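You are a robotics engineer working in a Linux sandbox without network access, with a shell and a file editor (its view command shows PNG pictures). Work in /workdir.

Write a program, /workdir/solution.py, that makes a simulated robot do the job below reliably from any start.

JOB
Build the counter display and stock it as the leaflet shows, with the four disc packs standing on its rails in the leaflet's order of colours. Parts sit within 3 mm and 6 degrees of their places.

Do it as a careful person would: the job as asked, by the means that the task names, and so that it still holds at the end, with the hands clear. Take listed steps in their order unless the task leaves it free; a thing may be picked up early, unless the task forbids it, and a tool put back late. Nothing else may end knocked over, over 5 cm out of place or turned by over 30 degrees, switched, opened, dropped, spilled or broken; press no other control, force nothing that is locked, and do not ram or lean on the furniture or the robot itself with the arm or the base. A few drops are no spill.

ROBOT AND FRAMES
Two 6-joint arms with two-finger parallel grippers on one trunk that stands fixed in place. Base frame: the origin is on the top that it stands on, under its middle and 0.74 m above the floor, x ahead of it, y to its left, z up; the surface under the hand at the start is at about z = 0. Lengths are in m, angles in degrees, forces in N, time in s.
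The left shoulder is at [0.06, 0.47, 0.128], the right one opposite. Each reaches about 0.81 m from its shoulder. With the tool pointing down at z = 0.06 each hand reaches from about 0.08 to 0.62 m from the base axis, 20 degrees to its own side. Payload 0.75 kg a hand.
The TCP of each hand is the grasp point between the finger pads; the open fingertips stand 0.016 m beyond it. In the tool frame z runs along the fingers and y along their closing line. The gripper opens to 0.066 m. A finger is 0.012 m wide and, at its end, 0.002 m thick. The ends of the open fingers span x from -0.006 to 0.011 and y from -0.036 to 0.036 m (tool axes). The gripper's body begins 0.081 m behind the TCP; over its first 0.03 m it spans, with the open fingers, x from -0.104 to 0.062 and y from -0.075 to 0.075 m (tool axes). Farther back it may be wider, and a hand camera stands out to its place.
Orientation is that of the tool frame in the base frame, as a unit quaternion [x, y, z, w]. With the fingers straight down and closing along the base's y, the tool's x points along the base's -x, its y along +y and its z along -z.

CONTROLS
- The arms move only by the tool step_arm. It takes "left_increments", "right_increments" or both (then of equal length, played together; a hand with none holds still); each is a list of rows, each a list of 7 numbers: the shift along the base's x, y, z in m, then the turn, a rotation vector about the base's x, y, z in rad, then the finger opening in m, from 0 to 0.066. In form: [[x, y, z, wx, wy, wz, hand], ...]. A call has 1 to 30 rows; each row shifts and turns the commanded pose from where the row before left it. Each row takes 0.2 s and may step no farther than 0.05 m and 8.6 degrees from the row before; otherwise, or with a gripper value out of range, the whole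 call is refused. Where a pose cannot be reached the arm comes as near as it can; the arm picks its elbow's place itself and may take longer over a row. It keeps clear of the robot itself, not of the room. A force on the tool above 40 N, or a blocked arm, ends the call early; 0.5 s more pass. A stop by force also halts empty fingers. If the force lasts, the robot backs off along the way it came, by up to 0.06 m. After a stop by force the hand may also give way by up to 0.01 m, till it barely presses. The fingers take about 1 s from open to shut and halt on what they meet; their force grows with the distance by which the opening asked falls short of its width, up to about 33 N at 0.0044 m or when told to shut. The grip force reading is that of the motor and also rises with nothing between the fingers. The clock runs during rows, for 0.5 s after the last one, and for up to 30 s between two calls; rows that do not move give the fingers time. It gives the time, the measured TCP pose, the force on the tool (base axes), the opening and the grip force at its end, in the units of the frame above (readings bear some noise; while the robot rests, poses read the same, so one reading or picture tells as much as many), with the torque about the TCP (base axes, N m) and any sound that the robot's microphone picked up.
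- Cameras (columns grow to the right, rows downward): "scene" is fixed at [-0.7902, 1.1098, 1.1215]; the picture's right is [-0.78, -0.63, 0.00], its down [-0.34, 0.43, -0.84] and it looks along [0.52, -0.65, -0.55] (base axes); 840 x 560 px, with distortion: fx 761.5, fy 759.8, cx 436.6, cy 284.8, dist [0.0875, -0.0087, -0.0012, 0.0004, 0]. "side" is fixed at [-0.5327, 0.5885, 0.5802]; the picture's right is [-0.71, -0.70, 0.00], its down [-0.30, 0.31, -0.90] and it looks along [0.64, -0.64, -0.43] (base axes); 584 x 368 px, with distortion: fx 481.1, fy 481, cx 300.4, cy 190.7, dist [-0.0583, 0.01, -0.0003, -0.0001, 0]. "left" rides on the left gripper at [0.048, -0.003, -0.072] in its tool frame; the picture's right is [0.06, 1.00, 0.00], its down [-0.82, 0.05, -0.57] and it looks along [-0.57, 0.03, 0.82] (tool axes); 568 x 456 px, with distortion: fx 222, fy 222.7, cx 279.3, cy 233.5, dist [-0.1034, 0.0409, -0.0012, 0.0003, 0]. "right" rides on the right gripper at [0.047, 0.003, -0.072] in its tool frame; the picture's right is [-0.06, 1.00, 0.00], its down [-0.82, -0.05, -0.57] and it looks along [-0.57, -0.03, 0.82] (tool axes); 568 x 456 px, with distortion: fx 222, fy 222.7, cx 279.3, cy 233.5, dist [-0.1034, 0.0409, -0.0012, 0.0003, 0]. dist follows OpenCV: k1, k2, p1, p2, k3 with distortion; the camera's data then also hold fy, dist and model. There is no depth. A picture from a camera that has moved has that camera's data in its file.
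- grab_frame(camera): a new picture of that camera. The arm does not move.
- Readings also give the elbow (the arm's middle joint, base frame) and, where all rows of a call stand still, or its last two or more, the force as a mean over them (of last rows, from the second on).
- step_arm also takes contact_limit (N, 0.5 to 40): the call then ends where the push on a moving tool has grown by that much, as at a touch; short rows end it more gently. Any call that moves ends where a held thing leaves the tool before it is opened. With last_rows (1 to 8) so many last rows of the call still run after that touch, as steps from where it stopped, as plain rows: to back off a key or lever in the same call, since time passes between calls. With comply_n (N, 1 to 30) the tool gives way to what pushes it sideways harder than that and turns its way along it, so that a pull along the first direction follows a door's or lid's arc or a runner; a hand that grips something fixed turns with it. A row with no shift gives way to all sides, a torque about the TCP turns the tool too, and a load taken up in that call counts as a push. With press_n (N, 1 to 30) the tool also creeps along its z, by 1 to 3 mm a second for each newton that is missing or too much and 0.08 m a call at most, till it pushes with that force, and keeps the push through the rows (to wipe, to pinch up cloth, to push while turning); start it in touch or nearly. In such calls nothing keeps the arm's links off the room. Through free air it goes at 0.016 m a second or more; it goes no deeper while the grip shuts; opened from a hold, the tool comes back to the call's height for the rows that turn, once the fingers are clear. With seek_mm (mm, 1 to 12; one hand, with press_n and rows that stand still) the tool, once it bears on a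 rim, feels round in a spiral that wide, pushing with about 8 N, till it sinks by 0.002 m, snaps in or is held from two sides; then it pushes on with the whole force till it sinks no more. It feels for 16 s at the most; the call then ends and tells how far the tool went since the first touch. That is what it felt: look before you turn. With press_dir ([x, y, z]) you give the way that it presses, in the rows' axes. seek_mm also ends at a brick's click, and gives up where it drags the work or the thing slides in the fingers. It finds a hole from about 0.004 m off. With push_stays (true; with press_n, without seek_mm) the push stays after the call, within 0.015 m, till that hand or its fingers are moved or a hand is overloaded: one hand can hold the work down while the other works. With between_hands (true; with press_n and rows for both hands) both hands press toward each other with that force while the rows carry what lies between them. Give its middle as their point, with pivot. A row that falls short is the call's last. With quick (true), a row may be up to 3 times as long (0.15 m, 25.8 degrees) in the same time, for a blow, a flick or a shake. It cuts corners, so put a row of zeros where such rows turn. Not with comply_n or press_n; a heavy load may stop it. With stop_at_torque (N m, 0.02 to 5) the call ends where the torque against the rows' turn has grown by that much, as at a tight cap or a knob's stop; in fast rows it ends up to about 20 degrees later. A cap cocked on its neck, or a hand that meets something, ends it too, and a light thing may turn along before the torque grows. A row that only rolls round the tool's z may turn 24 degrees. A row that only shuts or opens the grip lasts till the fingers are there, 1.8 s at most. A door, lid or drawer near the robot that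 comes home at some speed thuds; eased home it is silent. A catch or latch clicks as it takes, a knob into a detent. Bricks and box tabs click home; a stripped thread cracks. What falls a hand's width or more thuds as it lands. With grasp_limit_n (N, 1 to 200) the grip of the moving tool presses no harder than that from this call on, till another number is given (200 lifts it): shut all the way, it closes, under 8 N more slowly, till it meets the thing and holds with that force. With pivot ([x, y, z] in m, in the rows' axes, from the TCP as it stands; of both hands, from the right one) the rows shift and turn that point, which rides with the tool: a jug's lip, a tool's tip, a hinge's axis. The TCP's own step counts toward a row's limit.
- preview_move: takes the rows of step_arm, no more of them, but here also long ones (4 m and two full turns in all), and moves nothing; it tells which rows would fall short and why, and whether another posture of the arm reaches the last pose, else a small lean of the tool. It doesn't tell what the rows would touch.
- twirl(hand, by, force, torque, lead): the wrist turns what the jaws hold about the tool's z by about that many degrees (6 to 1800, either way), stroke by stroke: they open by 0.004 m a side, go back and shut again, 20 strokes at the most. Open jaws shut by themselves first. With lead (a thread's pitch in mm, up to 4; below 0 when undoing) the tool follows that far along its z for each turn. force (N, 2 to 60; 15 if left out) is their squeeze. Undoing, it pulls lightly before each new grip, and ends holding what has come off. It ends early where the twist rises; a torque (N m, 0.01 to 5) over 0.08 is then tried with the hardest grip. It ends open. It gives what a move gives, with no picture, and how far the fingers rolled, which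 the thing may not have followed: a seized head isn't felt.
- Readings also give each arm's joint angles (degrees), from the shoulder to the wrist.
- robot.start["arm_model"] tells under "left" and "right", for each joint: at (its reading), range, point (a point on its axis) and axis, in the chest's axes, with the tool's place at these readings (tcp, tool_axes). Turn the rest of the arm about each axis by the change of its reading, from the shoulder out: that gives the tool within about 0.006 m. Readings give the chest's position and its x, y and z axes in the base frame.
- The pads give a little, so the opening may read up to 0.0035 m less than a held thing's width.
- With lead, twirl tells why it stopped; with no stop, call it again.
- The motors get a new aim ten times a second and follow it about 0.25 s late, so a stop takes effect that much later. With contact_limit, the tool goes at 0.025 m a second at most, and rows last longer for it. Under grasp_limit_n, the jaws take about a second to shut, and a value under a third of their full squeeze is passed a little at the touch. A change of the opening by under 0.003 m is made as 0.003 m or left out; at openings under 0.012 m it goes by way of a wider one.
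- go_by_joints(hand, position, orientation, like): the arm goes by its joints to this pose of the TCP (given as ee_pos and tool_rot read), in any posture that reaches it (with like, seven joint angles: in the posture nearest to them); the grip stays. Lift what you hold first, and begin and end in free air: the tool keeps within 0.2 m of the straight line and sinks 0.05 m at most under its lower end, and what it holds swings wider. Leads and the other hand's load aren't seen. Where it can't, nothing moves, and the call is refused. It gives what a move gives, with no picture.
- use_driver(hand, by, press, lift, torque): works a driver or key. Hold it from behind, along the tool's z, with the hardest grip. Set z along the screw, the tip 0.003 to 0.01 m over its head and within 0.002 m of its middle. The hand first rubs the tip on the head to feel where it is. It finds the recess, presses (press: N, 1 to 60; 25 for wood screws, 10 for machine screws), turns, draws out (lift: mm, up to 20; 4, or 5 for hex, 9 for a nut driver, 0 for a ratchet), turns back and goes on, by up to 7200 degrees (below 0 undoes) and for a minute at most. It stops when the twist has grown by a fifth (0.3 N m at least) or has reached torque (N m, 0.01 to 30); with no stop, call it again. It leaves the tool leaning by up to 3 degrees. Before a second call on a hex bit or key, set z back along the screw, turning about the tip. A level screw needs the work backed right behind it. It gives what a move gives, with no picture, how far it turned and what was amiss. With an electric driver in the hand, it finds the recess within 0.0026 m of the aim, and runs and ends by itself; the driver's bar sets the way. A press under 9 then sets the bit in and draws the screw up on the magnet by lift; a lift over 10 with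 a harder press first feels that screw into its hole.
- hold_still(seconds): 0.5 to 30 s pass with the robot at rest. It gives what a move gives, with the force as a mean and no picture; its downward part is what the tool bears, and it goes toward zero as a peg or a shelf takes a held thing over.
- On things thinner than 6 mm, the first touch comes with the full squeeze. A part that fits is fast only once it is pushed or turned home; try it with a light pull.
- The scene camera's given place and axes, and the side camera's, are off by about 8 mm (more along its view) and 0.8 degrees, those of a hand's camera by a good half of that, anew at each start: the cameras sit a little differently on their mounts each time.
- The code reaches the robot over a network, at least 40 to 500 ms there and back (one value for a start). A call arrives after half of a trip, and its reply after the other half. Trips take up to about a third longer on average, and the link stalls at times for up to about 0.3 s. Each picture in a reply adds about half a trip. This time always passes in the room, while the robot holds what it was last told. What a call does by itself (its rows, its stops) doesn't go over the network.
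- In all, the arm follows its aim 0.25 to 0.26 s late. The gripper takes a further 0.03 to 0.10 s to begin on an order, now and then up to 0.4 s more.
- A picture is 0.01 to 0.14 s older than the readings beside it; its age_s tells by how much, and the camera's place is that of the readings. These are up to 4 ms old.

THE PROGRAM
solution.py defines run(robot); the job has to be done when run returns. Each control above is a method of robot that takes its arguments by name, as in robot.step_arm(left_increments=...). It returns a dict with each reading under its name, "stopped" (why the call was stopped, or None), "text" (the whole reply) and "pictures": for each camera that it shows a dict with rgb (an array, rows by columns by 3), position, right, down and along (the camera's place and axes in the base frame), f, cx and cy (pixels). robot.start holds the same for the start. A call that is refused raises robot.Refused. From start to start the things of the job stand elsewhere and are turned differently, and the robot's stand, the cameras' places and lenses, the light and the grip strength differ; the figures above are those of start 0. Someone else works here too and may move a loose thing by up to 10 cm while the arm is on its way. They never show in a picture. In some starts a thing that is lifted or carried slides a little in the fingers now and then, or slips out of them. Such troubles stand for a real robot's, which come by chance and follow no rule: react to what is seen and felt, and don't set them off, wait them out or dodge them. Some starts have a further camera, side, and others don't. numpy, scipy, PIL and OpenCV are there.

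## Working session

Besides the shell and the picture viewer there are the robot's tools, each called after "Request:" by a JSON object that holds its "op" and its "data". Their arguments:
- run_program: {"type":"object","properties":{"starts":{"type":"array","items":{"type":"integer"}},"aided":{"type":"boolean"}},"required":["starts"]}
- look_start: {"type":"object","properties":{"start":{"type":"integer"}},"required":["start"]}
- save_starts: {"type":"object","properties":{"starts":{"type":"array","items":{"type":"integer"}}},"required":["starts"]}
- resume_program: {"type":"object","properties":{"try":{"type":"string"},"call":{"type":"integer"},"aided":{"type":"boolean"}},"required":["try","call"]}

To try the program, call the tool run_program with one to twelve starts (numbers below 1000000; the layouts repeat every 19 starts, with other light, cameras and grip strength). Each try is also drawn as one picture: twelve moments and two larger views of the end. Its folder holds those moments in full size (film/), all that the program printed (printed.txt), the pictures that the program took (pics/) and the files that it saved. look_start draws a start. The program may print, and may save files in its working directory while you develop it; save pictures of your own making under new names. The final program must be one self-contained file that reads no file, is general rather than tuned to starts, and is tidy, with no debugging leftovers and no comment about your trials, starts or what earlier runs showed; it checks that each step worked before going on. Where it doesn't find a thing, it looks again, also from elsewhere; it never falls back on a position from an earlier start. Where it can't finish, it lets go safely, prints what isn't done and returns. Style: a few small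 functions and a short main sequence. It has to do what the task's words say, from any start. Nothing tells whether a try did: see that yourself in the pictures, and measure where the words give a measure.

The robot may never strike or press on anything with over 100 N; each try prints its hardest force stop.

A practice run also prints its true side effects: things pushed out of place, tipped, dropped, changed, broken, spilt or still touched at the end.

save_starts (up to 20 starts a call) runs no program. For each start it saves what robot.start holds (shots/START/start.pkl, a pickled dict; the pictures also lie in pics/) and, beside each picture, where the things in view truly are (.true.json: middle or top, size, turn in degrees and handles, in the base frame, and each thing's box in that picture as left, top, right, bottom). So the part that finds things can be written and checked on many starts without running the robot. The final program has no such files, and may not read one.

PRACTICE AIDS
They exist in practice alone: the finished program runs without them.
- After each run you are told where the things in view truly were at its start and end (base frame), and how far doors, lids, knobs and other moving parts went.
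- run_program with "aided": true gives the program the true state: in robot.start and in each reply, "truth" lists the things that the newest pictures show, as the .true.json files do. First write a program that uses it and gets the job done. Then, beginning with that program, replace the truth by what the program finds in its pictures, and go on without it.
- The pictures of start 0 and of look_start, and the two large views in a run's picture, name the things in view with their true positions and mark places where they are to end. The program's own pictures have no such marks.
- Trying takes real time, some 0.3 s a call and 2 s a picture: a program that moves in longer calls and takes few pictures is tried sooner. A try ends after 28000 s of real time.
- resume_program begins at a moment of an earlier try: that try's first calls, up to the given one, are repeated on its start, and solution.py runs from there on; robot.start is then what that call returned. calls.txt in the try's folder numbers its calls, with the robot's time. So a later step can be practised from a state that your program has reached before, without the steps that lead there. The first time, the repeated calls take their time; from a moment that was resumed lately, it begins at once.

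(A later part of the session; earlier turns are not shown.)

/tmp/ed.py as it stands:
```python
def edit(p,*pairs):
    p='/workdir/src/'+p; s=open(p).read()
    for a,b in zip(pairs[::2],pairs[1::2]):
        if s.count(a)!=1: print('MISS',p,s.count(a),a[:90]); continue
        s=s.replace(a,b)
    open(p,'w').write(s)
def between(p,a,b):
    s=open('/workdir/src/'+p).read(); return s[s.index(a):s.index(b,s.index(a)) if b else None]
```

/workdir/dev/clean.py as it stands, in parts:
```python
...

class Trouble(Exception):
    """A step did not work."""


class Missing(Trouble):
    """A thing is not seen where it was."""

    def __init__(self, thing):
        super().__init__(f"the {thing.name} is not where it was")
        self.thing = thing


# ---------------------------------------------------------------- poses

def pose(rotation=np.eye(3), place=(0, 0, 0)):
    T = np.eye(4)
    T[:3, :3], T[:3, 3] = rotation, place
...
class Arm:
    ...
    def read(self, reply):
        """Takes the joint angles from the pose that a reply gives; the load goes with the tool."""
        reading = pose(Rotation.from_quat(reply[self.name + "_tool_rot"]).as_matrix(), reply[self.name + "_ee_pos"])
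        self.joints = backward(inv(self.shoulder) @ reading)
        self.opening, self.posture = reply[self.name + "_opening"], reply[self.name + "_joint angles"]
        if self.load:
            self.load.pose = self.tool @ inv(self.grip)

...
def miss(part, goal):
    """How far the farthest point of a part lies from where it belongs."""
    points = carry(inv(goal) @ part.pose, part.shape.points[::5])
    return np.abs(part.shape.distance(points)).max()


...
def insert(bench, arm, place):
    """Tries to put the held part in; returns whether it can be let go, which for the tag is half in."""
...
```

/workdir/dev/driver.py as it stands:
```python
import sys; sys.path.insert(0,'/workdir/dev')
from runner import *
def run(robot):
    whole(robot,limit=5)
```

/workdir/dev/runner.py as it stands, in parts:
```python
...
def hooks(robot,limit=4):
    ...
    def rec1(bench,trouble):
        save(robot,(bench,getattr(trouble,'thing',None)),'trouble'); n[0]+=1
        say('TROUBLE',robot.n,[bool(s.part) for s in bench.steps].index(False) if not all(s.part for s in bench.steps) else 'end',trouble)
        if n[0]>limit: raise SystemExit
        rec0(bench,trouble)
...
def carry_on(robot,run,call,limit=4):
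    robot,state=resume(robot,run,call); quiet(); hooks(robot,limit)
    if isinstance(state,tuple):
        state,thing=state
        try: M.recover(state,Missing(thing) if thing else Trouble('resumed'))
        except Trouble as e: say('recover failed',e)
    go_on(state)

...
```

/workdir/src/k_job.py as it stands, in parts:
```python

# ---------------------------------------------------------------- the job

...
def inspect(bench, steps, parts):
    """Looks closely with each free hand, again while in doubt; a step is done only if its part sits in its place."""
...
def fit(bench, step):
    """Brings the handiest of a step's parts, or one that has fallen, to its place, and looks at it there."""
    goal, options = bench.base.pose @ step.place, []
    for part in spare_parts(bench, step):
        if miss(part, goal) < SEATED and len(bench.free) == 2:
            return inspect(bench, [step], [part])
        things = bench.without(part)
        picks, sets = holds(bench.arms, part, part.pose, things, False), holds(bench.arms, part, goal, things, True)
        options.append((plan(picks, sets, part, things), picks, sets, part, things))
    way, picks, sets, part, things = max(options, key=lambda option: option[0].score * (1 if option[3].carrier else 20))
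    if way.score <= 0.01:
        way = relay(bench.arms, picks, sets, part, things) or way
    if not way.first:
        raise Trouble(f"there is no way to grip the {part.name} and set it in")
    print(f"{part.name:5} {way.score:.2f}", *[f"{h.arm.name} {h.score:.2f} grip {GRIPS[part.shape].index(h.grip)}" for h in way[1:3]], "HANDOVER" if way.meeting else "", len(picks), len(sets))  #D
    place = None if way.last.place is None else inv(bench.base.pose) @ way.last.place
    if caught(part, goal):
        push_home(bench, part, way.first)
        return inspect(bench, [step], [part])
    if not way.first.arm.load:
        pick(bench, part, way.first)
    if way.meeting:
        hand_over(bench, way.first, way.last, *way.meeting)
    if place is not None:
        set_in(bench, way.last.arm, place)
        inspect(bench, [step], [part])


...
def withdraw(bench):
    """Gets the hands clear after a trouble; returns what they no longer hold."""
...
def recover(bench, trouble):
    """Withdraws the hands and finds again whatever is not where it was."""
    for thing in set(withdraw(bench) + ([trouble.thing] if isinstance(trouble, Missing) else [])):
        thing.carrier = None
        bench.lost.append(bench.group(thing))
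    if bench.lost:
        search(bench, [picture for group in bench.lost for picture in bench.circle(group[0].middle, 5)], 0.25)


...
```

```bash
cd /workdir && python - <<'E'
import sys; sys.path.insert(0,'/tmp')
from ed import *
edit('a_geom.py',
between('a_geom.py','class Trouble(','# ------'),
'''class Trouble(Exception):
    """A step did not work; the things that go with this have to be found again."""

    def __init__(self, message, *things):
        super().__init__(message)
        self.things = things


class Missing(Trouble):
    """A thing is not seen where it was."""

    def __init__(self, thing):
        super().__init__(f"the {thing.name} is not where it was", thing)


''')
edit('k_job.py',
'''    for thing in set(withdraw(bench) + ([trouble.thing] if isinstance(trouble, Missing) else [])):
''','''    for thing in {*withdraw(bench), *trouble.things} - {arm.load for arm in bench.arms}:
''',
'''    if not way.first:
        raise Trouble(f"there is no way to grip the {part.name} and set it in")
''','''    if not way.first:
        if miss(part, goal) > 0.02 or len(bench.free) < 2:
            raise Trouble(f"there is no way to grip the {part.name} and set it in", part)
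        part.pose = goal  # So near its place, it may well be in it.
        return inspect(bench, [step], [part])
''')
p='/workdir/dev/runner.py'; t=open(p).read()
t=t.replace("getattr(trouble,'thing',None)","(trouble.things or [None])[0]"); open(p,'w').write(t)
E
grep -n "\.thing\b" src/*.py dev/runner.py; sh dev/build.sh; awk 'length>120' dev/clean.py; sed -n '/^def fit/,/^def inspect_loose/p' dev/clean.py; cat > solution.py <<'E'
import sys; sys.path.insert(0,'/workdir/dev')
from runner import *
def run(robot):
    carry_on(robot,'052_start176',615,limit=4)
E
```

```text
def fit_arms(arms, base, sightings):
    """Fits the arms' errors and the base's place to sightings of the base; returns how far each of these misses."""
    first = base.pose

    def apply(values):
        for arm, errors in zip(arms, values[3:].reshape(-1, 18)):
            arm.model = Model(arm.shoulder, arm.mount, errors * ERROR_SIZES)
        base.pose = first @ shift(*values[:2]) @ turn("z", values[2])

    def misses(values):
        apply(values)
        return np.concatenate([values[3:]] + [
            weight @ offset(camera @ inv(p.arm.model.tool(p.joints) @ p.arm.model.mount) @ base.pose @ inv(seen))
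            for p, camera, seen, weight in sightings])

    values = np.zeros(3 + 18 * len(arms))
    for loss in ("soft_l1", "cauchy"):
        values = least_squares(misses, values, loss=loss, f_scale=2.0, max_nfev=30).x
    return np.abs(misses(values)[18 * len(arms):]).reshape(-1, 6).max(1)


def sight(picture, base, slack):
    """How well a picture shows the base, and the sighting: where it shows it, and the weight that this deserves."""
    covariance = (doubt(picture.camera, slack * spread(8, 8, 8, 3, 3, 3))
                  + doubt(base.pose, slack * spread(12, 12, 1, 0, 0, 5)))
    motion, match, sure = align([picture], [base], covariance, tries=int(20 + 180 * slack))
    weight = np.linalg.cholesky(inv(sure + doubt(picture.camera, spread(0.2, 0.2, 0.2, 0.08, 0.08, 0.08)))).T
    return match, Sighting(picture, picture.camera, motion @ base.pose, weight)


def calibrate(arms, base, pictures):
    """Fits the arms' errors ever more closely, and which way the base faces; returns whether the pictures agree."""
    for slack in (1.0, 0.3, 0.1):
        if slack == 0.3:
            ways = [Thing(base.name, base.shape, base.pose @ T) for T in WAYS_ROUND[BASE]]
            base.pose = max(ways, key=lambda way: sum(sight(p, way, slack)[0] for p in pictures)).pose
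        found = [sight(p, base, slack) for p in pictures]
        sightings = [sighting for match, sighting in found if match > 0.5]
        misses = fit_arms(arms, base, sightings)
        for picture in pictures:
            picture.place()
    return all(sum(s.picture.arm is arm and miss < 4 for s, miss in zip(sightings, misses)) >= 5 for arm in arms)


# ---------------------------------------------------------------- finding things

VOXEL = 0.006
CORNER, CELLS = np.array([-0.02, -0.64, 0.003]), np.array([110, 194, 22])
CENTRES = CORNER + VOXEL * np.indices(CELLS).reshape(3, -1).T
# Each colour's range of hue and of strength, as it differs from the table's.
HUES = {"walnut": (-52, -28, 0.14, 0.8), "beech": (-67, -46, 0.2, 0.8), "maroon": (-25, 20, 0.25, 0.9),
        "pink": (-26, 3, 0.2, 0.46), "yellow": (-92, -69, 0.25, 0.9), "green": (-150, -105, 0.18, 0.6)}
COLOURS = [*HUES, "white"]
PACK_COLOURS = ("pink", "yellow", "green", "white")
# Shares of a thing's edges that the pictures must show, and how far a thing may be from where it is thought to be.
FAIR, GOOD = 0.45, 0.62
SLIGHT, FLAT, LOOSE = spread(1, 1, 1, 0.3, 0.3, 0.3), spread(3, 3, 0, 0, 0, 2), spread(3, 3, 2, 4, 4, 4)
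# Poses of a thing that only its slots or notches tell apart.
WAYS_ROUND = {BASE: [np.eye(4), shift(y=-5) @ turn("z", 180)], SIGN: [np.eye(4), shift(z=60) @ turn("y", 180)]}


def table_tone(pictures):
    """The logarithm of the bare table's colour in one camera."""
    spots = RANDOM.uniform((0.08, -0.4, 0), (0.45, 0.4, 0), (800, 3))
    tones = np.log(np.vstack([p.sample(p.project(spots)[None])[0][p.shows(spots)] for p in pictures]).clip(0) + 5)
    tones = tones[tones[:, 0] - tones[:, 2] < 0.12]
    return np.median(tones - tones[:, 1:2], 0) + np.median(tones[:, 1])


def colour_masks(rgb, tone):
    """For each pixel: whether it has each of the colours, and last whether it is light enough to tell."""
    red, light, blue = np.moveaxis(np.log(rgb.clip(0) + 5) - tone, -1, 0)
    hue, strength = np.degrees(np.arctan2(blue - light, red - light)), np.hypot(blue - light, red - light)
    masks = [(hue > a) & (hue < b) & (strength > c) & (strength < d) for a, b, c, d in HUES.values()]
    masks.append((strength < 0.13) & (light > -0.55) & (light + 10 * (light - blue) > 0.42))
    telling = (light > -0.55) | (strength > 0.2)
    return np.stack([*masks, telling], -1) & telling[..., None]


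def vote(pictures, known=()):
    """For each voxel, how well the pictures agree on each colour there; what known things explain counts little."""
    total = np.zeros((2, len(CENTRES), len(COLOURS)), np.float32)
    for picture in pictures:
        masks = colour_masks(cv2.GaussianBlur(picture.rgb, (0, 0), 1.0), picture.arm.tone)
        weights = np.repeat(masks[..., -1:], len(COLOURS), 2).astype(np.float32)
        for thing in known:
            colours = slice(None) if thing.shape is LEAFLET else COLOURS.index(thing.colour)
            covered = picture.silhouette(thing)
            weights[covered, colours] = np.minimum(weights[covered, colours], 1 / len(pictures))
        local = carry(inv(picture.camera), CENTRES)
        ahead = np.flatnonzero((local[:, 2] > 0.04) & (norm(local, axis=1) < 0.6))
        pixels = picture.project(CENTRES[ahead]).round().astype(int)
        within = ((pixels >= 0) & (pixels < picture.size)).all(1)
        columns, rows = pixels[within].T
        total[:, ahead[within]] += np.stack([masks[..., :-1] * weights, weights])[:, rows, columns]
    return (total[0] / (total[1] + 1)) ** 2


def probes(things):
    """Points in and around a group in its first member's frame, with the colour and the weight of each."""
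    rows = []
    for thing in things:
        shape, place = thing.shape, inv(things[0].pose) @ thing.pose
        inner = RANDOM.uniform(shape.low, shape.high, (2000, 3))
        outer = RANDOM.uniform(shape.low - 0.02, shape.high + 0.02, (2000, 3))
        gaps = np.min([t.shape.distance(carry(inv(t.pose) @ thing.pose, outer))
                       for t in things if t.colour == thing.colour], 0)
        for points, weight in ((inner[shape.distance(inner) < 0], 1.0), (outer[(gaps > 0.01) & (gaps < 0.02)], -0.7)):
            points = points[:200 // len(things)]
            labelled = (shape is TAG) & (points[:, 2] > 0)
            rows += [[*p, COLOURS.index("white" if label else thing.colour), weight / len(points) / len(things)]
                     for p, label in zip(carry(place, points), labelled)]
    rows = np.array(rows)
    return rows[:, :3], rows[:, 3].astype(int), rows[:, 4]


def jostle(poses, sizes):
    """The poses, each shifted and turned at random."""
    steps, poses = RANDOM.normal(size=(len(poses), 6)) * sizes, poses.copy()
    poses[:, :3, :3] = Rotation.from_rotvec(steps[:, 3:]).as_matrix() @ poses[:, :3, :3]
    poses[:, :3, 3] += steps[:, :3]
    return poses


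def guesses(votes, points, colours, weights, rests):
    """Random poses of rest, each of which puts one of the inner probes where its colour has votes."""
    seeds = RANDOM.choice(np.flatnonzero(weights > 0), 12000 + 40 * len(rests))
    poses = jostle(np.array(rests)[RANDOM.integers(len(rests), size=len(seeds))], spread(0, 0, 0, 0, 0, 360))
    poses[:, :2, 3] = 0
    spots = np.einsum("nij,nj->ni", poses[:, :3, :3], points[seeds]) + poses[:, :3, 3]
    layers = (spots[:, 2] // VOXEL).astype(int).clip(0, CELLS[2] - 1)
    for colour, layer in set(zip(colours[seeds], layers)):
        these = (colours[seeds] == colour) & (layers == layer)
        chance = votes[layer::CELLS[2], colour].astype(float) ** 2 + 1e-12
        targets = RANDOM.choice(CENTRES[layer::CELLS[2], :2], these.sum(), p=chance / chance.sum())
        poses[these, :2, 3] = targets - spots[these, :2]
    return poses


def propose(votes, things, rests, slack, count=6):
    """The few poses of a group's first member at which the votes fit the group best, each with its merit."""
    points, colours, weights = probes(things)

    def score(poses):
        cells = ((points @ poses[:, :3, :3].transpose(0, 2, 1) + poses[:, None, :3, 3] - CORNER) / VOXEL).round()
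        counted = ((cells >= 0) & (cells < CELLS)).all(2) | (weights < 0)
        cells = np.ravel_multi_index(np.moveaxis(cells.astype(int), -1, 0), CELLS, mode="clip")
        return (votes[cells, colours] * counted) @ weights

    poses = guesses(votes, points, colours, weights, rests)
    poses = poses[np.argsort(-np.hstack([score(part) for part in np.array_split(poses, 20)]))[:len(poses) // 100]]
    for scale in np.geomspace(4, 0.5, 14):
        tried = np.stack([poses] + [jostle(poses, scale * slack) for _ in range(9)], 1)
        scores = score(tried.reshape(-1, 4, 4)).reshape(len(poses), -1)
        poses = tried[np.arange(len(poses)), scores.argmax(1)]
    chosen, shape = [], things[0].shape
    for place, merit in sorted(zip(poses, scores.max(1)), key=lambda pair: -pair[1]):
        gaps = [shape.distance(carry(inv(other) @ place, shape.points[::5])).max() for other, _ in chosen]
        if len(chosen) < count and min(gaps, default=1) > 0.012 * len(chosen):
            chosen.append((place, merit))
    return chosen


def best_pictures(pictures, things, others, count):
    """The pictures that show most of these things from nearest."""
    points = np.vstack([carry(t.pose, t.shape.points[::len(t.shape.points) // 40]) for t in things])
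    return sorted(pictures, key=lambda p: -p.shows(points + [0, 0, 0.001], others).mean()
                  / norm(p.camera[:3, 3] - things[0].middle))[:count]


def move(things, motion):
    """Moves things in the model of the bench."""
    for thing in things:
        thing.pose = motion @ thing.pose


def refine(pictures, things, sizes, others):
    """Moves things together to where the pictures show them nearby, and returns how well they match there."""
    motion, match, _ = align(pictures, things, doubt(pose(place=things[0].middle), sizes), others)
    if match > FAIR:
        move(things, motion)
    return match


def find(pictures, votes, things, rests, slack, others):
    """Moves a group to where its colours and edges fit the pictures best; returns how well its edges match there."""
    first = things[0]
    alike = [other for other in others if other.colour == first.colour]
    best_score, best_match, best_place = 0.0, 0.0, first.pose
    for width in (1, 2, 3):
        places = [(best_place, 0.3)] + propose(votes, things, rests, slack)
        for (place, merit), way in itertools.product(places, WAYS_ROUND.get(first.shape, [np.eye(4)])):
            move(things, place @ way @ inv(first.pose))
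            match = refine(best_pictures(pictures, things, others, 5), things, width * slack + SLIGHT, others)
            vacant = distance(carry(first.pose, first.shape.points), alike) > -0.004
            if vacant and merit > 0.12 and match + merit > best_score:
                best_score, best_match, best_place = match + merit, match, first.pose
        if best_match > GOOD:
            break
    move(things, best_place @ inv(first.pose))
    return best_match


def erase(votes, things):
    """Takes away the votes that these things account for."""
    for thing in things:
        local = carry(inv(thing.pose), CENTRES)
        near = np.flatnonzero(np.maximum(thing.shape.low - local, local - thing.shape.high).max(1) < 0.008)
        votes[near[thing.shape.distance(local[near]) < 0.008]] = 0


def read_order(pictures, panel, others):
    """The packs' colours from left to right in the leaflet's view from above."""
    tally = np.zeros((4, len(COLOURS) + 1))
    for picture in best_pictures(pictures, [panel], others, 4):
        for counts, x in zip(tally, STRIPES):
            points = carry(panel.pose, np.array([(x + dx, -1, z) for dx in (-1.5, 1.5) for z in range(54, 71, 2)]) * MM)
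            colours = picture.sample(picture.project(points)[None])[0][picture.shows(points, others)]
            counts += colour_masks(colours, picture.arm.tone).sum(0)
    tally[:, COLOURS.index("white")] = 0
    scores = {order: sum(counts[COLOURS.index(c)] / max(counts[-1], 1) for counts, c in zip(tally, order))
              for order in itertools.permutations(PACK_COLOURS)}
    order = max(scores, key=scores.get)
    if scores[order] < 1.5:
        raise Trouble("the leaflet's order of colours could not be read")
    return order


# ---------------------------------------------------------------- choosing grips

class Grip:
    """The tool's pose in a part's frame, the width that it holds and the openings for coming and going.

    A final grip can set the part in; a flat one takes it by its edges where it lies on its face.
    """

    def __init__(self, tool, width, cost, play, spare, final=False, flat=False):
        self.tool, self.width, self.cost, self.final, self.flat = tool, width * MM, cost, final, flat
        self.loose, self.snug = (width + play) * MM, (width + min(play, spare)) * MM


def grips(shape, width, closing, spots, tilts, liked=0, final=True, play=14, spare=8, bite=7):
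    """Grips across a part, the fingertips `bite` beyond one of the spots and tilted about their closing line."""
    found, across = [], {"x": turn("z", 90), "y": np.eye(4), "z": turn("x", 90)}[closing]
    for (rank, spot), tilt, flip in itertools.product(enumerate(spots), tilts, (0, 180)):
        tool = shift(*spot) @ across @ turn("y", tilt) @ DOWN @ turn("z", flip) @ shift(-5, 0, bite - 17)
        if shape.distance(carry(tool, PALM_POINTS)).min() > 0.01:
            found.append(Grip(tool, width, 0.1 * (rank > 0) + abs(tilt - liked) / 300, play, spare, final))
    return found


def edge_grips(shape, normal, closing, *spans):
    """Grips across the edges of a part that lies flat; each span is a width and its middle in the part's plane."""
    found, axes = [], np.eye(3)
    n, y = "xyz".index(normal), axes["xyz".index(closing)]
    for (width, *middle), face, flip, tilt in itertools.product(spans, (1, -1), (1, -1), (0, -20, 20, -40, 40)):
        tool = pose(np.c_[np.cross(flip * y, face * axes[n]), flip * y, face * axes[n]], np.insert(middle, n, 0) * MM)
        tool = tool @ shift(z=shape.high[n] / MM) @ turn("y", tilt) @ shift(-6, 0, -17)
        found.append(Grip(tool, width, 0.2 + abs(tilt) / 100, min(10, WIDE / MM - width), 6, flat=True))
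    return found


def spins(step):
    """The turns that leave a part looking the same: end for end, and in steps about its x."""
    return [turn("z", flip) @ turn("x", roll) for flip in (0, 180) for roll in range(0, 360, step)]


GRIPS = {
    BASE: grips(BASE, 18.2, "x", [(-110.9, 0, -2), (110.9, 0, -2)], range(-30, 31, 15), play=4.5),
    SIDE: [*grips(SIDE, 9, "x", [(0, -10, 16)], range(-70, 31, 10), -20),
           *grips(SIDE, 9, "x", [(0, 50, 78), (0, 50, 50), (0, -10, 20)], range(-90, 91, 15), final=False),
           *edge_grips(SIDE, "x", "y", (30, 50, 55), (30, 50, 80)),
           *edge_grips(SIDE, "x", "z", (47, -10, 8.5))],
    RAIL: [*grips(RAIL, 18, "y", [(0, 0, -1)], range(-45, 46, 15)),
           *grips(RAIL, 18, "y", [(-41.5, 0, -1), (41.5, 0, -1)], range(-60, 61, 15), final=False)],
< truncated lines 276-714 >
...if best[0] > GOOD + 0.06:
            break
    return best


def see_grip(bench, arm, pictures):
    """Sees how the part lies in the fingers, between which it may have sunk."""
    part, down = arm.load, arm.tool[:3, [0, 2]] @ -arm.tool[2, [0, 2]]
    match, motion = realign(pictures, [part], arm.tool @ shift(5, 0, 10), spread(0, 1, 0, 1, 0, 1),
                            spread(1.5, 0, 1.5, 0, 2.5, 0), bench.without(part) + bench.hands(),
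                            [shift(*down * depth) for depth in (9, 17, 25, 33)])
    if match < FAIR:
        raise Trouble(f"the {part.name} was not seen in the fingers")
    part.pose = motion @ part.pose
    arm.grip = inv(part.pose) @ arm.tool


def see_display(bench, pictures):
    """Sees where the display stands, and corrects each picture's camera by what it shows of it."""
    display = bench.group(bench.base)
    frame = [thing for thing in display if thing.shape is not DISC]
    others = bench.without(*frame) + bench.hands()
    match, motion = realign(pictures, frame, bench.base.pose, spread(0, 0, 0.3, 0.1, 0.1, 0),
                            spread(2, 2, 0, 0, 0, 1), others)
    moved = copies(frame, motion)
    fits = [align([p], moved, doubt(p.camera, spread(1.3, 1.3, 1.3, 0.3, 0.3, 0.3)), others, 20) for p in pictures]
    if max(match for _, match, _ in fits) < FAIR + 0.05 or miss(moved[0], bench.base.pose) > 0.015:
        raise Missing(bench.base)
    move(display, motion)
    for picture, (error, match, _) in zip(pictures, fits):
        if match > FAIR:
            picture.camera = inv(error) @ picture.camera
    return pictures


def hand_over(bench, giver, taker, place, likeness):
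    """Passes the held part from one hold to the other at a place in the air."""
    part, grip = giver.arm.load, taker.grip
    bench.park(taker.arm)
    bench.travel(giver.arm, giver.arm.model.joints(place @ giver.arm.grip))
    taker.arm.asked = grip.loose
    bench.travel(taker.arm, taker.arm.model.joints(part.pose @ likeness @ grip.tool @ BACK))
    see_grip(bench, giver.arm, bench.look())
    close_on(taker.arm, part, part.pose @ likeness, grip)
    let_go(giver.arm)
    bench.park(giver.arm)


def lay_down(bench, arm):
    """Lowers the held part onto a free spot of the table, well away from where any lost thing was, and lets it go."""
    lost = sum(bench.lost, [])
    things = bench.around(arm) + lost
    for x, y, yaw in RANDOM.uniform((120, -350, -180), (480, 350, 180), (2000, 3)):
        tool = shift(x, y) @ turn("z", yaw) @ pose(arm.tool[:3, :3])
        points = carry(tool @ inv(arm.grip), arm.load.shape.points[::3])
        raised = pose(place=(0, 0, -points[:, 2].min()))
        tool, points = raised @ tool, carry(raised, points)
        free = distance(points, things) > 0.025 and distance(points, lost, 0.1) > 0.06
        if free and ease(arm, [(tool, WIDE), (tool @ BACK, WIDE)], things) > 0.2:
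            bench.travel(arm, arm.model.joints(shift(z=50) @ tool))
            arm.slide(tool, speed=0.5)
            return let_go(arm)
    raise Trouble(f"there is no room to lay the {arm.load.name} down")


def leaned(corner, tip, x=0, y=0, depth=0, lean=LEAN, yaw=0):
    """The pose, from its place, of a part that leans about a corner of its tab."""
    return (corner @ shift(x, y * tip / 10, 15 - depth) @ turn("z", yaw) @ turn("y", lean)
            @ turn("x", -tip * (lean == LEAN)) @ inv(corner))


def tuck_in(bench, arm, goal):
    """Leans a part so that a corner of its tab finds the slot, draws that corner to the wall and rights the part."""
    corners, tip, stages = TABS[arm.load.shape]

    def at(*stage):
        return goal @ leaned(corner, tip, *stage) @ arm.grip


    scores = []
    for corner in corners:
        scores.append(ease(arm, [(at(0, 0, depth), arm.opening) for depth in (4, -4)], bench.around(arm)))
    corner = corners[np.argmax(scores)]
    drag = PRESS + (goal @ corner)[:3, :2] @ [1.5, tip / 10]
    arm.settle(at(-2.5, -4, -5), 0.0015)
    arm.slide(at(-2.5, -4, 2), speed=0.5, force=PRESS)
    arm.slide(*[at(*xy, 3) for xy in np.linspace((-2.5, -4), (0.3, 0.5), 6)], force=drag)
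    arm.slide(*[at(0.3, 0.5, 4, LEAN, yaw) for yaw in (1, 2, 0, -2, 0, 1, -1, 0)], force=drag)
    for depth, lean, needed in stages:
        arm.slide(at(0.3, 0, depth, lean), force=PRESS + (drag - PRESS) * (lean > 6))
        if (inv(goal) @ arm.load.pose @ corner)[2, 3] > -needed * MM:
            return False
    return True


def feel_in(arm, goal):
    """Lowers a part step by step; where a push does not help, it is lifted and tried where the opening may still be."""
    def at(z, yaw=0):
        return goal @ shift(*(aim + bias), z) @ turn("z", yaw) @ arm.grip

    def reached():
        return (inv(goal) @ arm.load.pose)[:3, 3] / MM

    height, *window = OPENINGS[arm.load.shape]
    spots = np.stack(np.meshgrid(*[np.arange(-4, 4.01, 0.1)] * 2), -1)
    chance, aim, bias, lag, bumps = np.exp(-0.5 * ((spots / 1.3) ** 2).sum(2)), np.zeros(2), np.zeros(2), 0, 0
    arm.settle(at(height))
    for left in range(height // 5 + 8, -1, -1):
        target = max(height - 5, -2)
        arm.slide(at(target - lag), speed=0.7)
        *landed, height = reached()
        bias = np.clip(bias + 0.35 * (aim - landed), -2.5, 2.5)
        lag = np.clip(lag + 0.5 * (height - max(target, 0)), 0, 4)
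        if height > max(target, 0) + 2.5:
            arm.slide(*[at(target - lag, yaw) for yaw in (0, 0.6, -0.6, 0)], force=PRESS)
            height = reached()[2]
        bumped = height > max(target, 0) + 2.5
        bumps += bumped
        if not left or bumps > 3 or height < 2.5 and abs(reached()[0]) < 1:
            break
        if bumped:
            for tried, weight in ((landed, 0.85), (aim, 0.15)):
                chance *= 1 - weight * np.exp(-0.5 * (((spots - tried) / window) ** 2).sum(2))
            aim = spots.reshape(-1, 2)[cv2.GaussianBlur(chance, (0, 0), 7 * window[0], None, 7 * window[1]).argmax()]
        elif height < 2.5:
            aim = np.zeros(2)
        else:
            continue
        arm.slide(shift(z=2.5) @ arm.tool, at(height + 2.5))
        height += 1
    arm.slide(goal @ shift(*reached()[:2], max(height - 2.5, 0)) @ arm.grip, force=PRESS)


def insert(bench, arm, place):
    """Tries to put the held part in; returns whether it can be let go, which for the tag is half in."""
    part, goal = arm.load, bench.base.pose @ place
    if part.shape not in TABS:
        feel_in(arm, goal)
    elif not tuck_in(bench, arm, goal):
        return False
    if part.shape is TAG or caught(part, goal):
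        return True
    see_grip(bench, arm, see_display(bench, bench.look()))
    goal = bench.base.pose @ place
    centred = part.shape is not DISC or abs((inv(goal) @ part.pose)[0, 3]) < 0.0018
    return caught(part, goal) or centred and miss(part, goal) < 0.004


def approach(bench, arm, place):
    """Stops high over the display, sees that it still stands there, and brings the held part down over its place."""
    def go_above(*heights):
        tools = [shift(z=height) @ bench.base.pose @ place @ entry(arm.load.shape) @ arm.grip for height in heights]
        easy = [tool for tool in tools if ease(arm, [(tool, arm.opening)], bench.around(arm)) > 0.2]
        bench.travel(arm, arm.model.joints(easy[0] if easy else tools[-1]))

    watcher, hover = bench.other(arm), HOVER[arm.load.shape]
    bench.park(watcher)
    go_above(130, 100, 70, hover)
    try:
        see_display(bench, [arm.look()])
    except Missing:
        bench.watch(watcher, [bench.base], 20)
        see_display(bench, [watcher.look()])
        bench.park(watcher)
    go_above(hover + 15, hover + 8, hover)


def set_in(bench, arm, place):
    """Sets the held part into its place on the base while the other hand's camera watches."""
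    approach(bench, arm, place)
    part, base, hover = arm.load, bench.base, HOVER[arm.load.shape]
    tool = base.pose @ place @ entry(part.shape) @ arm.grip
    corners, tip, _ = TABS.get(part.shape, ([], 0, []))
    ahead = [tool, tool @ BACK] + [base.pose @ place @ leaned(corner, tip) @ arm.grip for corner in corners]
    swept = [thing for T in ahead for thing in arm.body(arm.model.joints(T), arm.chosen.snug)]
    for choice in (120, 20, 20):
        bench.watch(bench.other(arm), [part], choice, swept)
        see_grip(bench, arm, see_display(bench, bench.look()))
        if insert(bench, arm, place):
            let_go(arm)
            part.pose = base.pose @ place
            return
        level = min(miss(part, base.pose @ place) / MM, hover)  # A part that is lifted askew takes others with it.
        arm.slide(*[shift(z=z) @ base.pose @ place @ arm.grip for z in (level, hover)], speed=0.5)
    raise Trouble(f"the {part.name} did not go in")


# ---------------------------------------------------------------- the job

# No point of a part that is done may be seen farther than this from its place.
SEATED = 0.0027


class Step:
    """A step of the leaflet: a place on the base, the parts that may go there, and the one seen to sit there."""

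    def __init__(self, parts, place):
        self.parts, self.place, self.part = parts, place, None


def leaflet_steps(bench, order):
    """Sides, rails, packs, sign and tag, in the leaflet's order."""
    ends = sorted((shift(-97), shift(97)), key=lambda place: (bench.base.pose @ place)[1, 3])
    packs = sorted(bench.named("pack"), key=lambda pack: order.index(pack.colour))
    return [*[Step(bench.named("side"), place) for place in ends],
            *[Step(bench.named("rail"), shift(0, y, 20)) for y in (14, -34)],
            *[Step([pack], shift(41.5 * (i - 1.5), -10, 51)) for i, pack in enumerate(packs)],
            Step(bench.named("sign"), shift(0, 50, 78)), Step(bench.named("tag"), shift(0, -61.7, 0))]


def spare_parts(bench, step):
    """The parts that are left for a step, or the one that is in a hand for it."""
    held = [arm.load for arm in bench.arms if arm.load]
    return held or [part for part in step.parts if part.carrier is not bench.base]


def best_drag(bench):
    """A hold on the base and a path to where all parts can be set in, if they cannot where it lies."""
    base, jobs = bench.base, []
    for i, step in enumerate(bench.steps):
        part = ([part for part in step.parts if part.carrier is not base] or [None])[-1]
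        if not step.part and part.shape in (SIDE, SIGN, TAG):
            jobs.insert(0 if part.shape is TAG else len(jobs), (
                part, step.place, holds(bench.arms, part, part.pose, bench.without(part), False),
                [(earlier.parts[0].shape, earlier.place) for earlier in bench.steps[:i]]))
    things = bench.without(*bench.group(base), *[arm.load for arm in bench.arms])
    best = workability(bench.arms, base.pose, jobs, things), None, None
    if best[0] < 0.15:
        handles = sorted(holds(bench.free, base, base.pose, bench.without(base), False), key=lambda hold: hold.score)
        for hold in {(hold.arm, hold.grip.tool[0, 3] > 0): hold for hold in handles}.values():
            for path in drags(base, hold, things)[::4]:
                handicap = 1 + 0.05 * len(path)
                score = workability(bench.arms, path[-1], jobs, things, best[0] * handicap) / handicap
                best = max(best, (score, hold, path), key=lambda entry: entry[0])
    return best[1:]


def release_base(bench, arm):
    """Lets go of the base, which lies flat with all that is built on it."""
    base = bench.base
    base.pose = shift(*base.pose[:2, 3] / MM, 22) @ turn("z", heading(base.pose))
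    for step in bench.steps:
        if step.part:
            step.part.pose = base.pose @ step.place
    let_go(arm)


def place_base(bench):
    """Drags the base, by the wall beside an empty slot, to where the hands reach all of it."""
    hold, path = (None, None) if bench.steps[1].part else best_drag(bench)
    if hold:
        arm, base, display = hold.arm, bench.base, bench.group(bench.base)
        pick(bench, base, hold)
        for place in path:
            tool = place @ arm.grip
            arm.slide(tool, speed=0.7, force=2 * unit(tool[:3, 3] - arm.tool[:3, 3]))
        release_base(bench, arm)
        if refine(bench.tour(arm, [base.middle], (0.22, 0.3), 2), display, 2 * FLAT, bench.without(*display)) < FAIR:
            raise Missing(base)


def inspect(bench, steps, parts):
    """Looks closely with each free hand, again while in doubt; a step is done only if its part sits in its place."""
    pictures, doubtful = [], list(zip(steps, parts))
    for choice in (120, 20, 20):
        for arm in bench.free:
            bench.rest()
            bench.watch(arm, [part for _, part in doubtful], choice)
            pictures.append(arm.look())
        bench.rest()
        see_display(bench, pictures)
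        unseen = []
        for step, part in doubtful:
            step.part, part.carrier, goal = None, None, bench.base.pose @ step.place
            match = refine(pictures, [part], spread(2, 2, 3, 2, 2, 2), bench.without(part))
            if match < FAIR:
                unseen.append(part)
            elif miss(part, goal) < SEATED:
                step.part, part.carrier, part.pose = part, bench.base, goal
        doubtful = [(step, part) for step, part in doubtful if not step.part]
        if not doubtful:
            return
    if unseen:
        raise Missing(unseen[0])


def fit(bench, step):
    """Brings the handiest of a step's parts, or one that has fallen, to its place, and looks at it there."""
    goal, options = bench.base.pose @ step.place, []
    for part in spare_parts(bench, step):
        if miss(part, goal) < SEATED and len(bench.free) == 2:
            return inspect(bench, [step], [part])
        things = bench.without(part)
        picks, sets = holds(bench.arms, part, part.pose, things, False), holds(bench.arms, part, goal, things, True)
        options.append((plan(picks, sets, part, things), picks, sets, part, things))
    way, picks, sets, part, things = max(options, key=lambda option: option[0].score * (1 if option[3].carrier else 20))
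    if way.score <= 0.01:
        way = relay(bench.arms, picks, sets, part, things) or way
    if not way.first:
        if miss(part, goal) > 0.02 or len(bench.free) < 2:
            raise Trouble(f"there is no way to grip the {part.name} and set it in", part)
        part.pose = goal  # So near its place, it may well be in it.
        return inspect(bench, [step], [part])
    place = None if way.last.place is None else inv(bench.base.pose) @ way.last.place
    if caught(part, goal):
        push_home(bench, part, way.first)
        return inspect(bench, [step], [part])
    if not way.first.arm.load:
        pick(bench, part, way.first)
    if way.meeting:
        hand_over(bench, way.first, way.last, *way.meeting)
    if place is not None:
        set_in(bench, way.last.arm, place)
        inspect(bench, [step], [part])


def inspect_loose(bench):
```

Request:
{"op": "resume_program", "data": {"try": "052_start176", "call": 615}}

```text
start 176: the program ran to its end; ended at 2257 s after 30 calls; force stops 0; side effects: none; picture: runs/053_start176/film.png
truly, at the start (base frame, m): display base middle [0.236, -0.027, 0.011], turned -92.0 degrees; display side middle [0.409, 0.286, 0.069], turned -80.0 degrees; display side middle [0.418, 0.232, 0.069], turned -80.0 degrees; price tag middle [0.422, 0.18, 0.025], turned -80.0 degrees; header sign middle [0.256, 0.268, 0.035], turned -79.0 degrees; beaded rail middle [0.194, -0.277, 0.019], turned -108.0 degrees; beaded rail middle [0.243, -0.293, 0.019], turned -108.0 degrees; disc pack middle [0.485, -0.327, 0.035], turned 146.0 degrees; disc pack middle [0.41, -0.405, 0.035], turned 141.0 degrees; disc pack middle [0.394, -0.061, 0.035], turned -28.0 degrees; disc pack middle [0.36,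 0.054, 0.035], turned -44.0 degrees; parts rack middle [0.414, 0.231, 0.01], turned -80.0 degrees; sign rest middle [0.256, 0.268, 0.008], turned -79.0 degrees; rail rest middle [0.218, -0.285, 0.011], turned -108.0 degrees; pack rest middle [0.394, -0.276, 0.007], turned -85.0 degrees; leaflet middle [0.619, -0.03, 0.133], turned -90.0 degrees
truly, at the end (base frame, m): display base middle [0.236, -0.028, 0.011], turned -92.0 degrees; display side middle [0.247, 0.069, 0.071], turned -92.0 degrees; display side middle [0.239, -0.125, 0.071], turned -92.0 degrees; price tag middle [0.176, -0.026, 0.027], turned -92.0 degrees; header sign middle [0.288, -0.03, 0.13], turned -92.0 degrees; beaded rail middle [0.253, -0.028, 0.042], turned -92.0 degrees; beaded rail middle [0.204, -0.026, 0.042], turned 88.0 degrees; disc pack middle [0.231, 0.036, 0.073], turned -92.0 degrees; disc pack middle [0.229, -0.006, 0.073], turned -92.0 degrees; disc pack middle [0.227, -0.047, 0.073], turned -92.0 degrees; disc pack middle [0.226, -0.091, 0.073], turned -92.0 degrees; rail rest middle [0.218, -0.286, 0.011], turned -108.0 degrees; sign rest middle [0.256, 0.268, 0.008], turned -78.0 degrees; pack rest middle [0.394, -0.276, 0.007], turned -85.0 degrees; parts rack middle [0.413, 0.237, 0.01], turned -79.0 degrees; clamp bar middle [0.265, -0.72, 0.016], turned -90.0 degrees
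TROUBLE 615 9 resumed
DONE 26
```

```bash
cd /workdir; cat > dev/build.sh <<'E'
#!/bin/sh
# dev/main.py keeps the lines marked #D; dev/clean.py is the program without them.
cat /workdir/src/[a-z]_*.py > /workdir/dev/main.py
grep -v '#D$' /workdir/dev/main.py | python -c "import re,sys; sys.stdout.write(re.sub(r'\n{3,}(?= )', '\n\n', re.sub(r'\n{4,}', '\n\n\n', sys.stdin.read())))" > /workdir/dev/clean.py
E
sh dev/build.sh; diff dev/final_045.py dev/clean.py | grep -c '^[<>]'; rm -rf /tmp/src_054; cp -r src /tmp/src_054; cp dev/driver.py solution.py
```

```text
81
```

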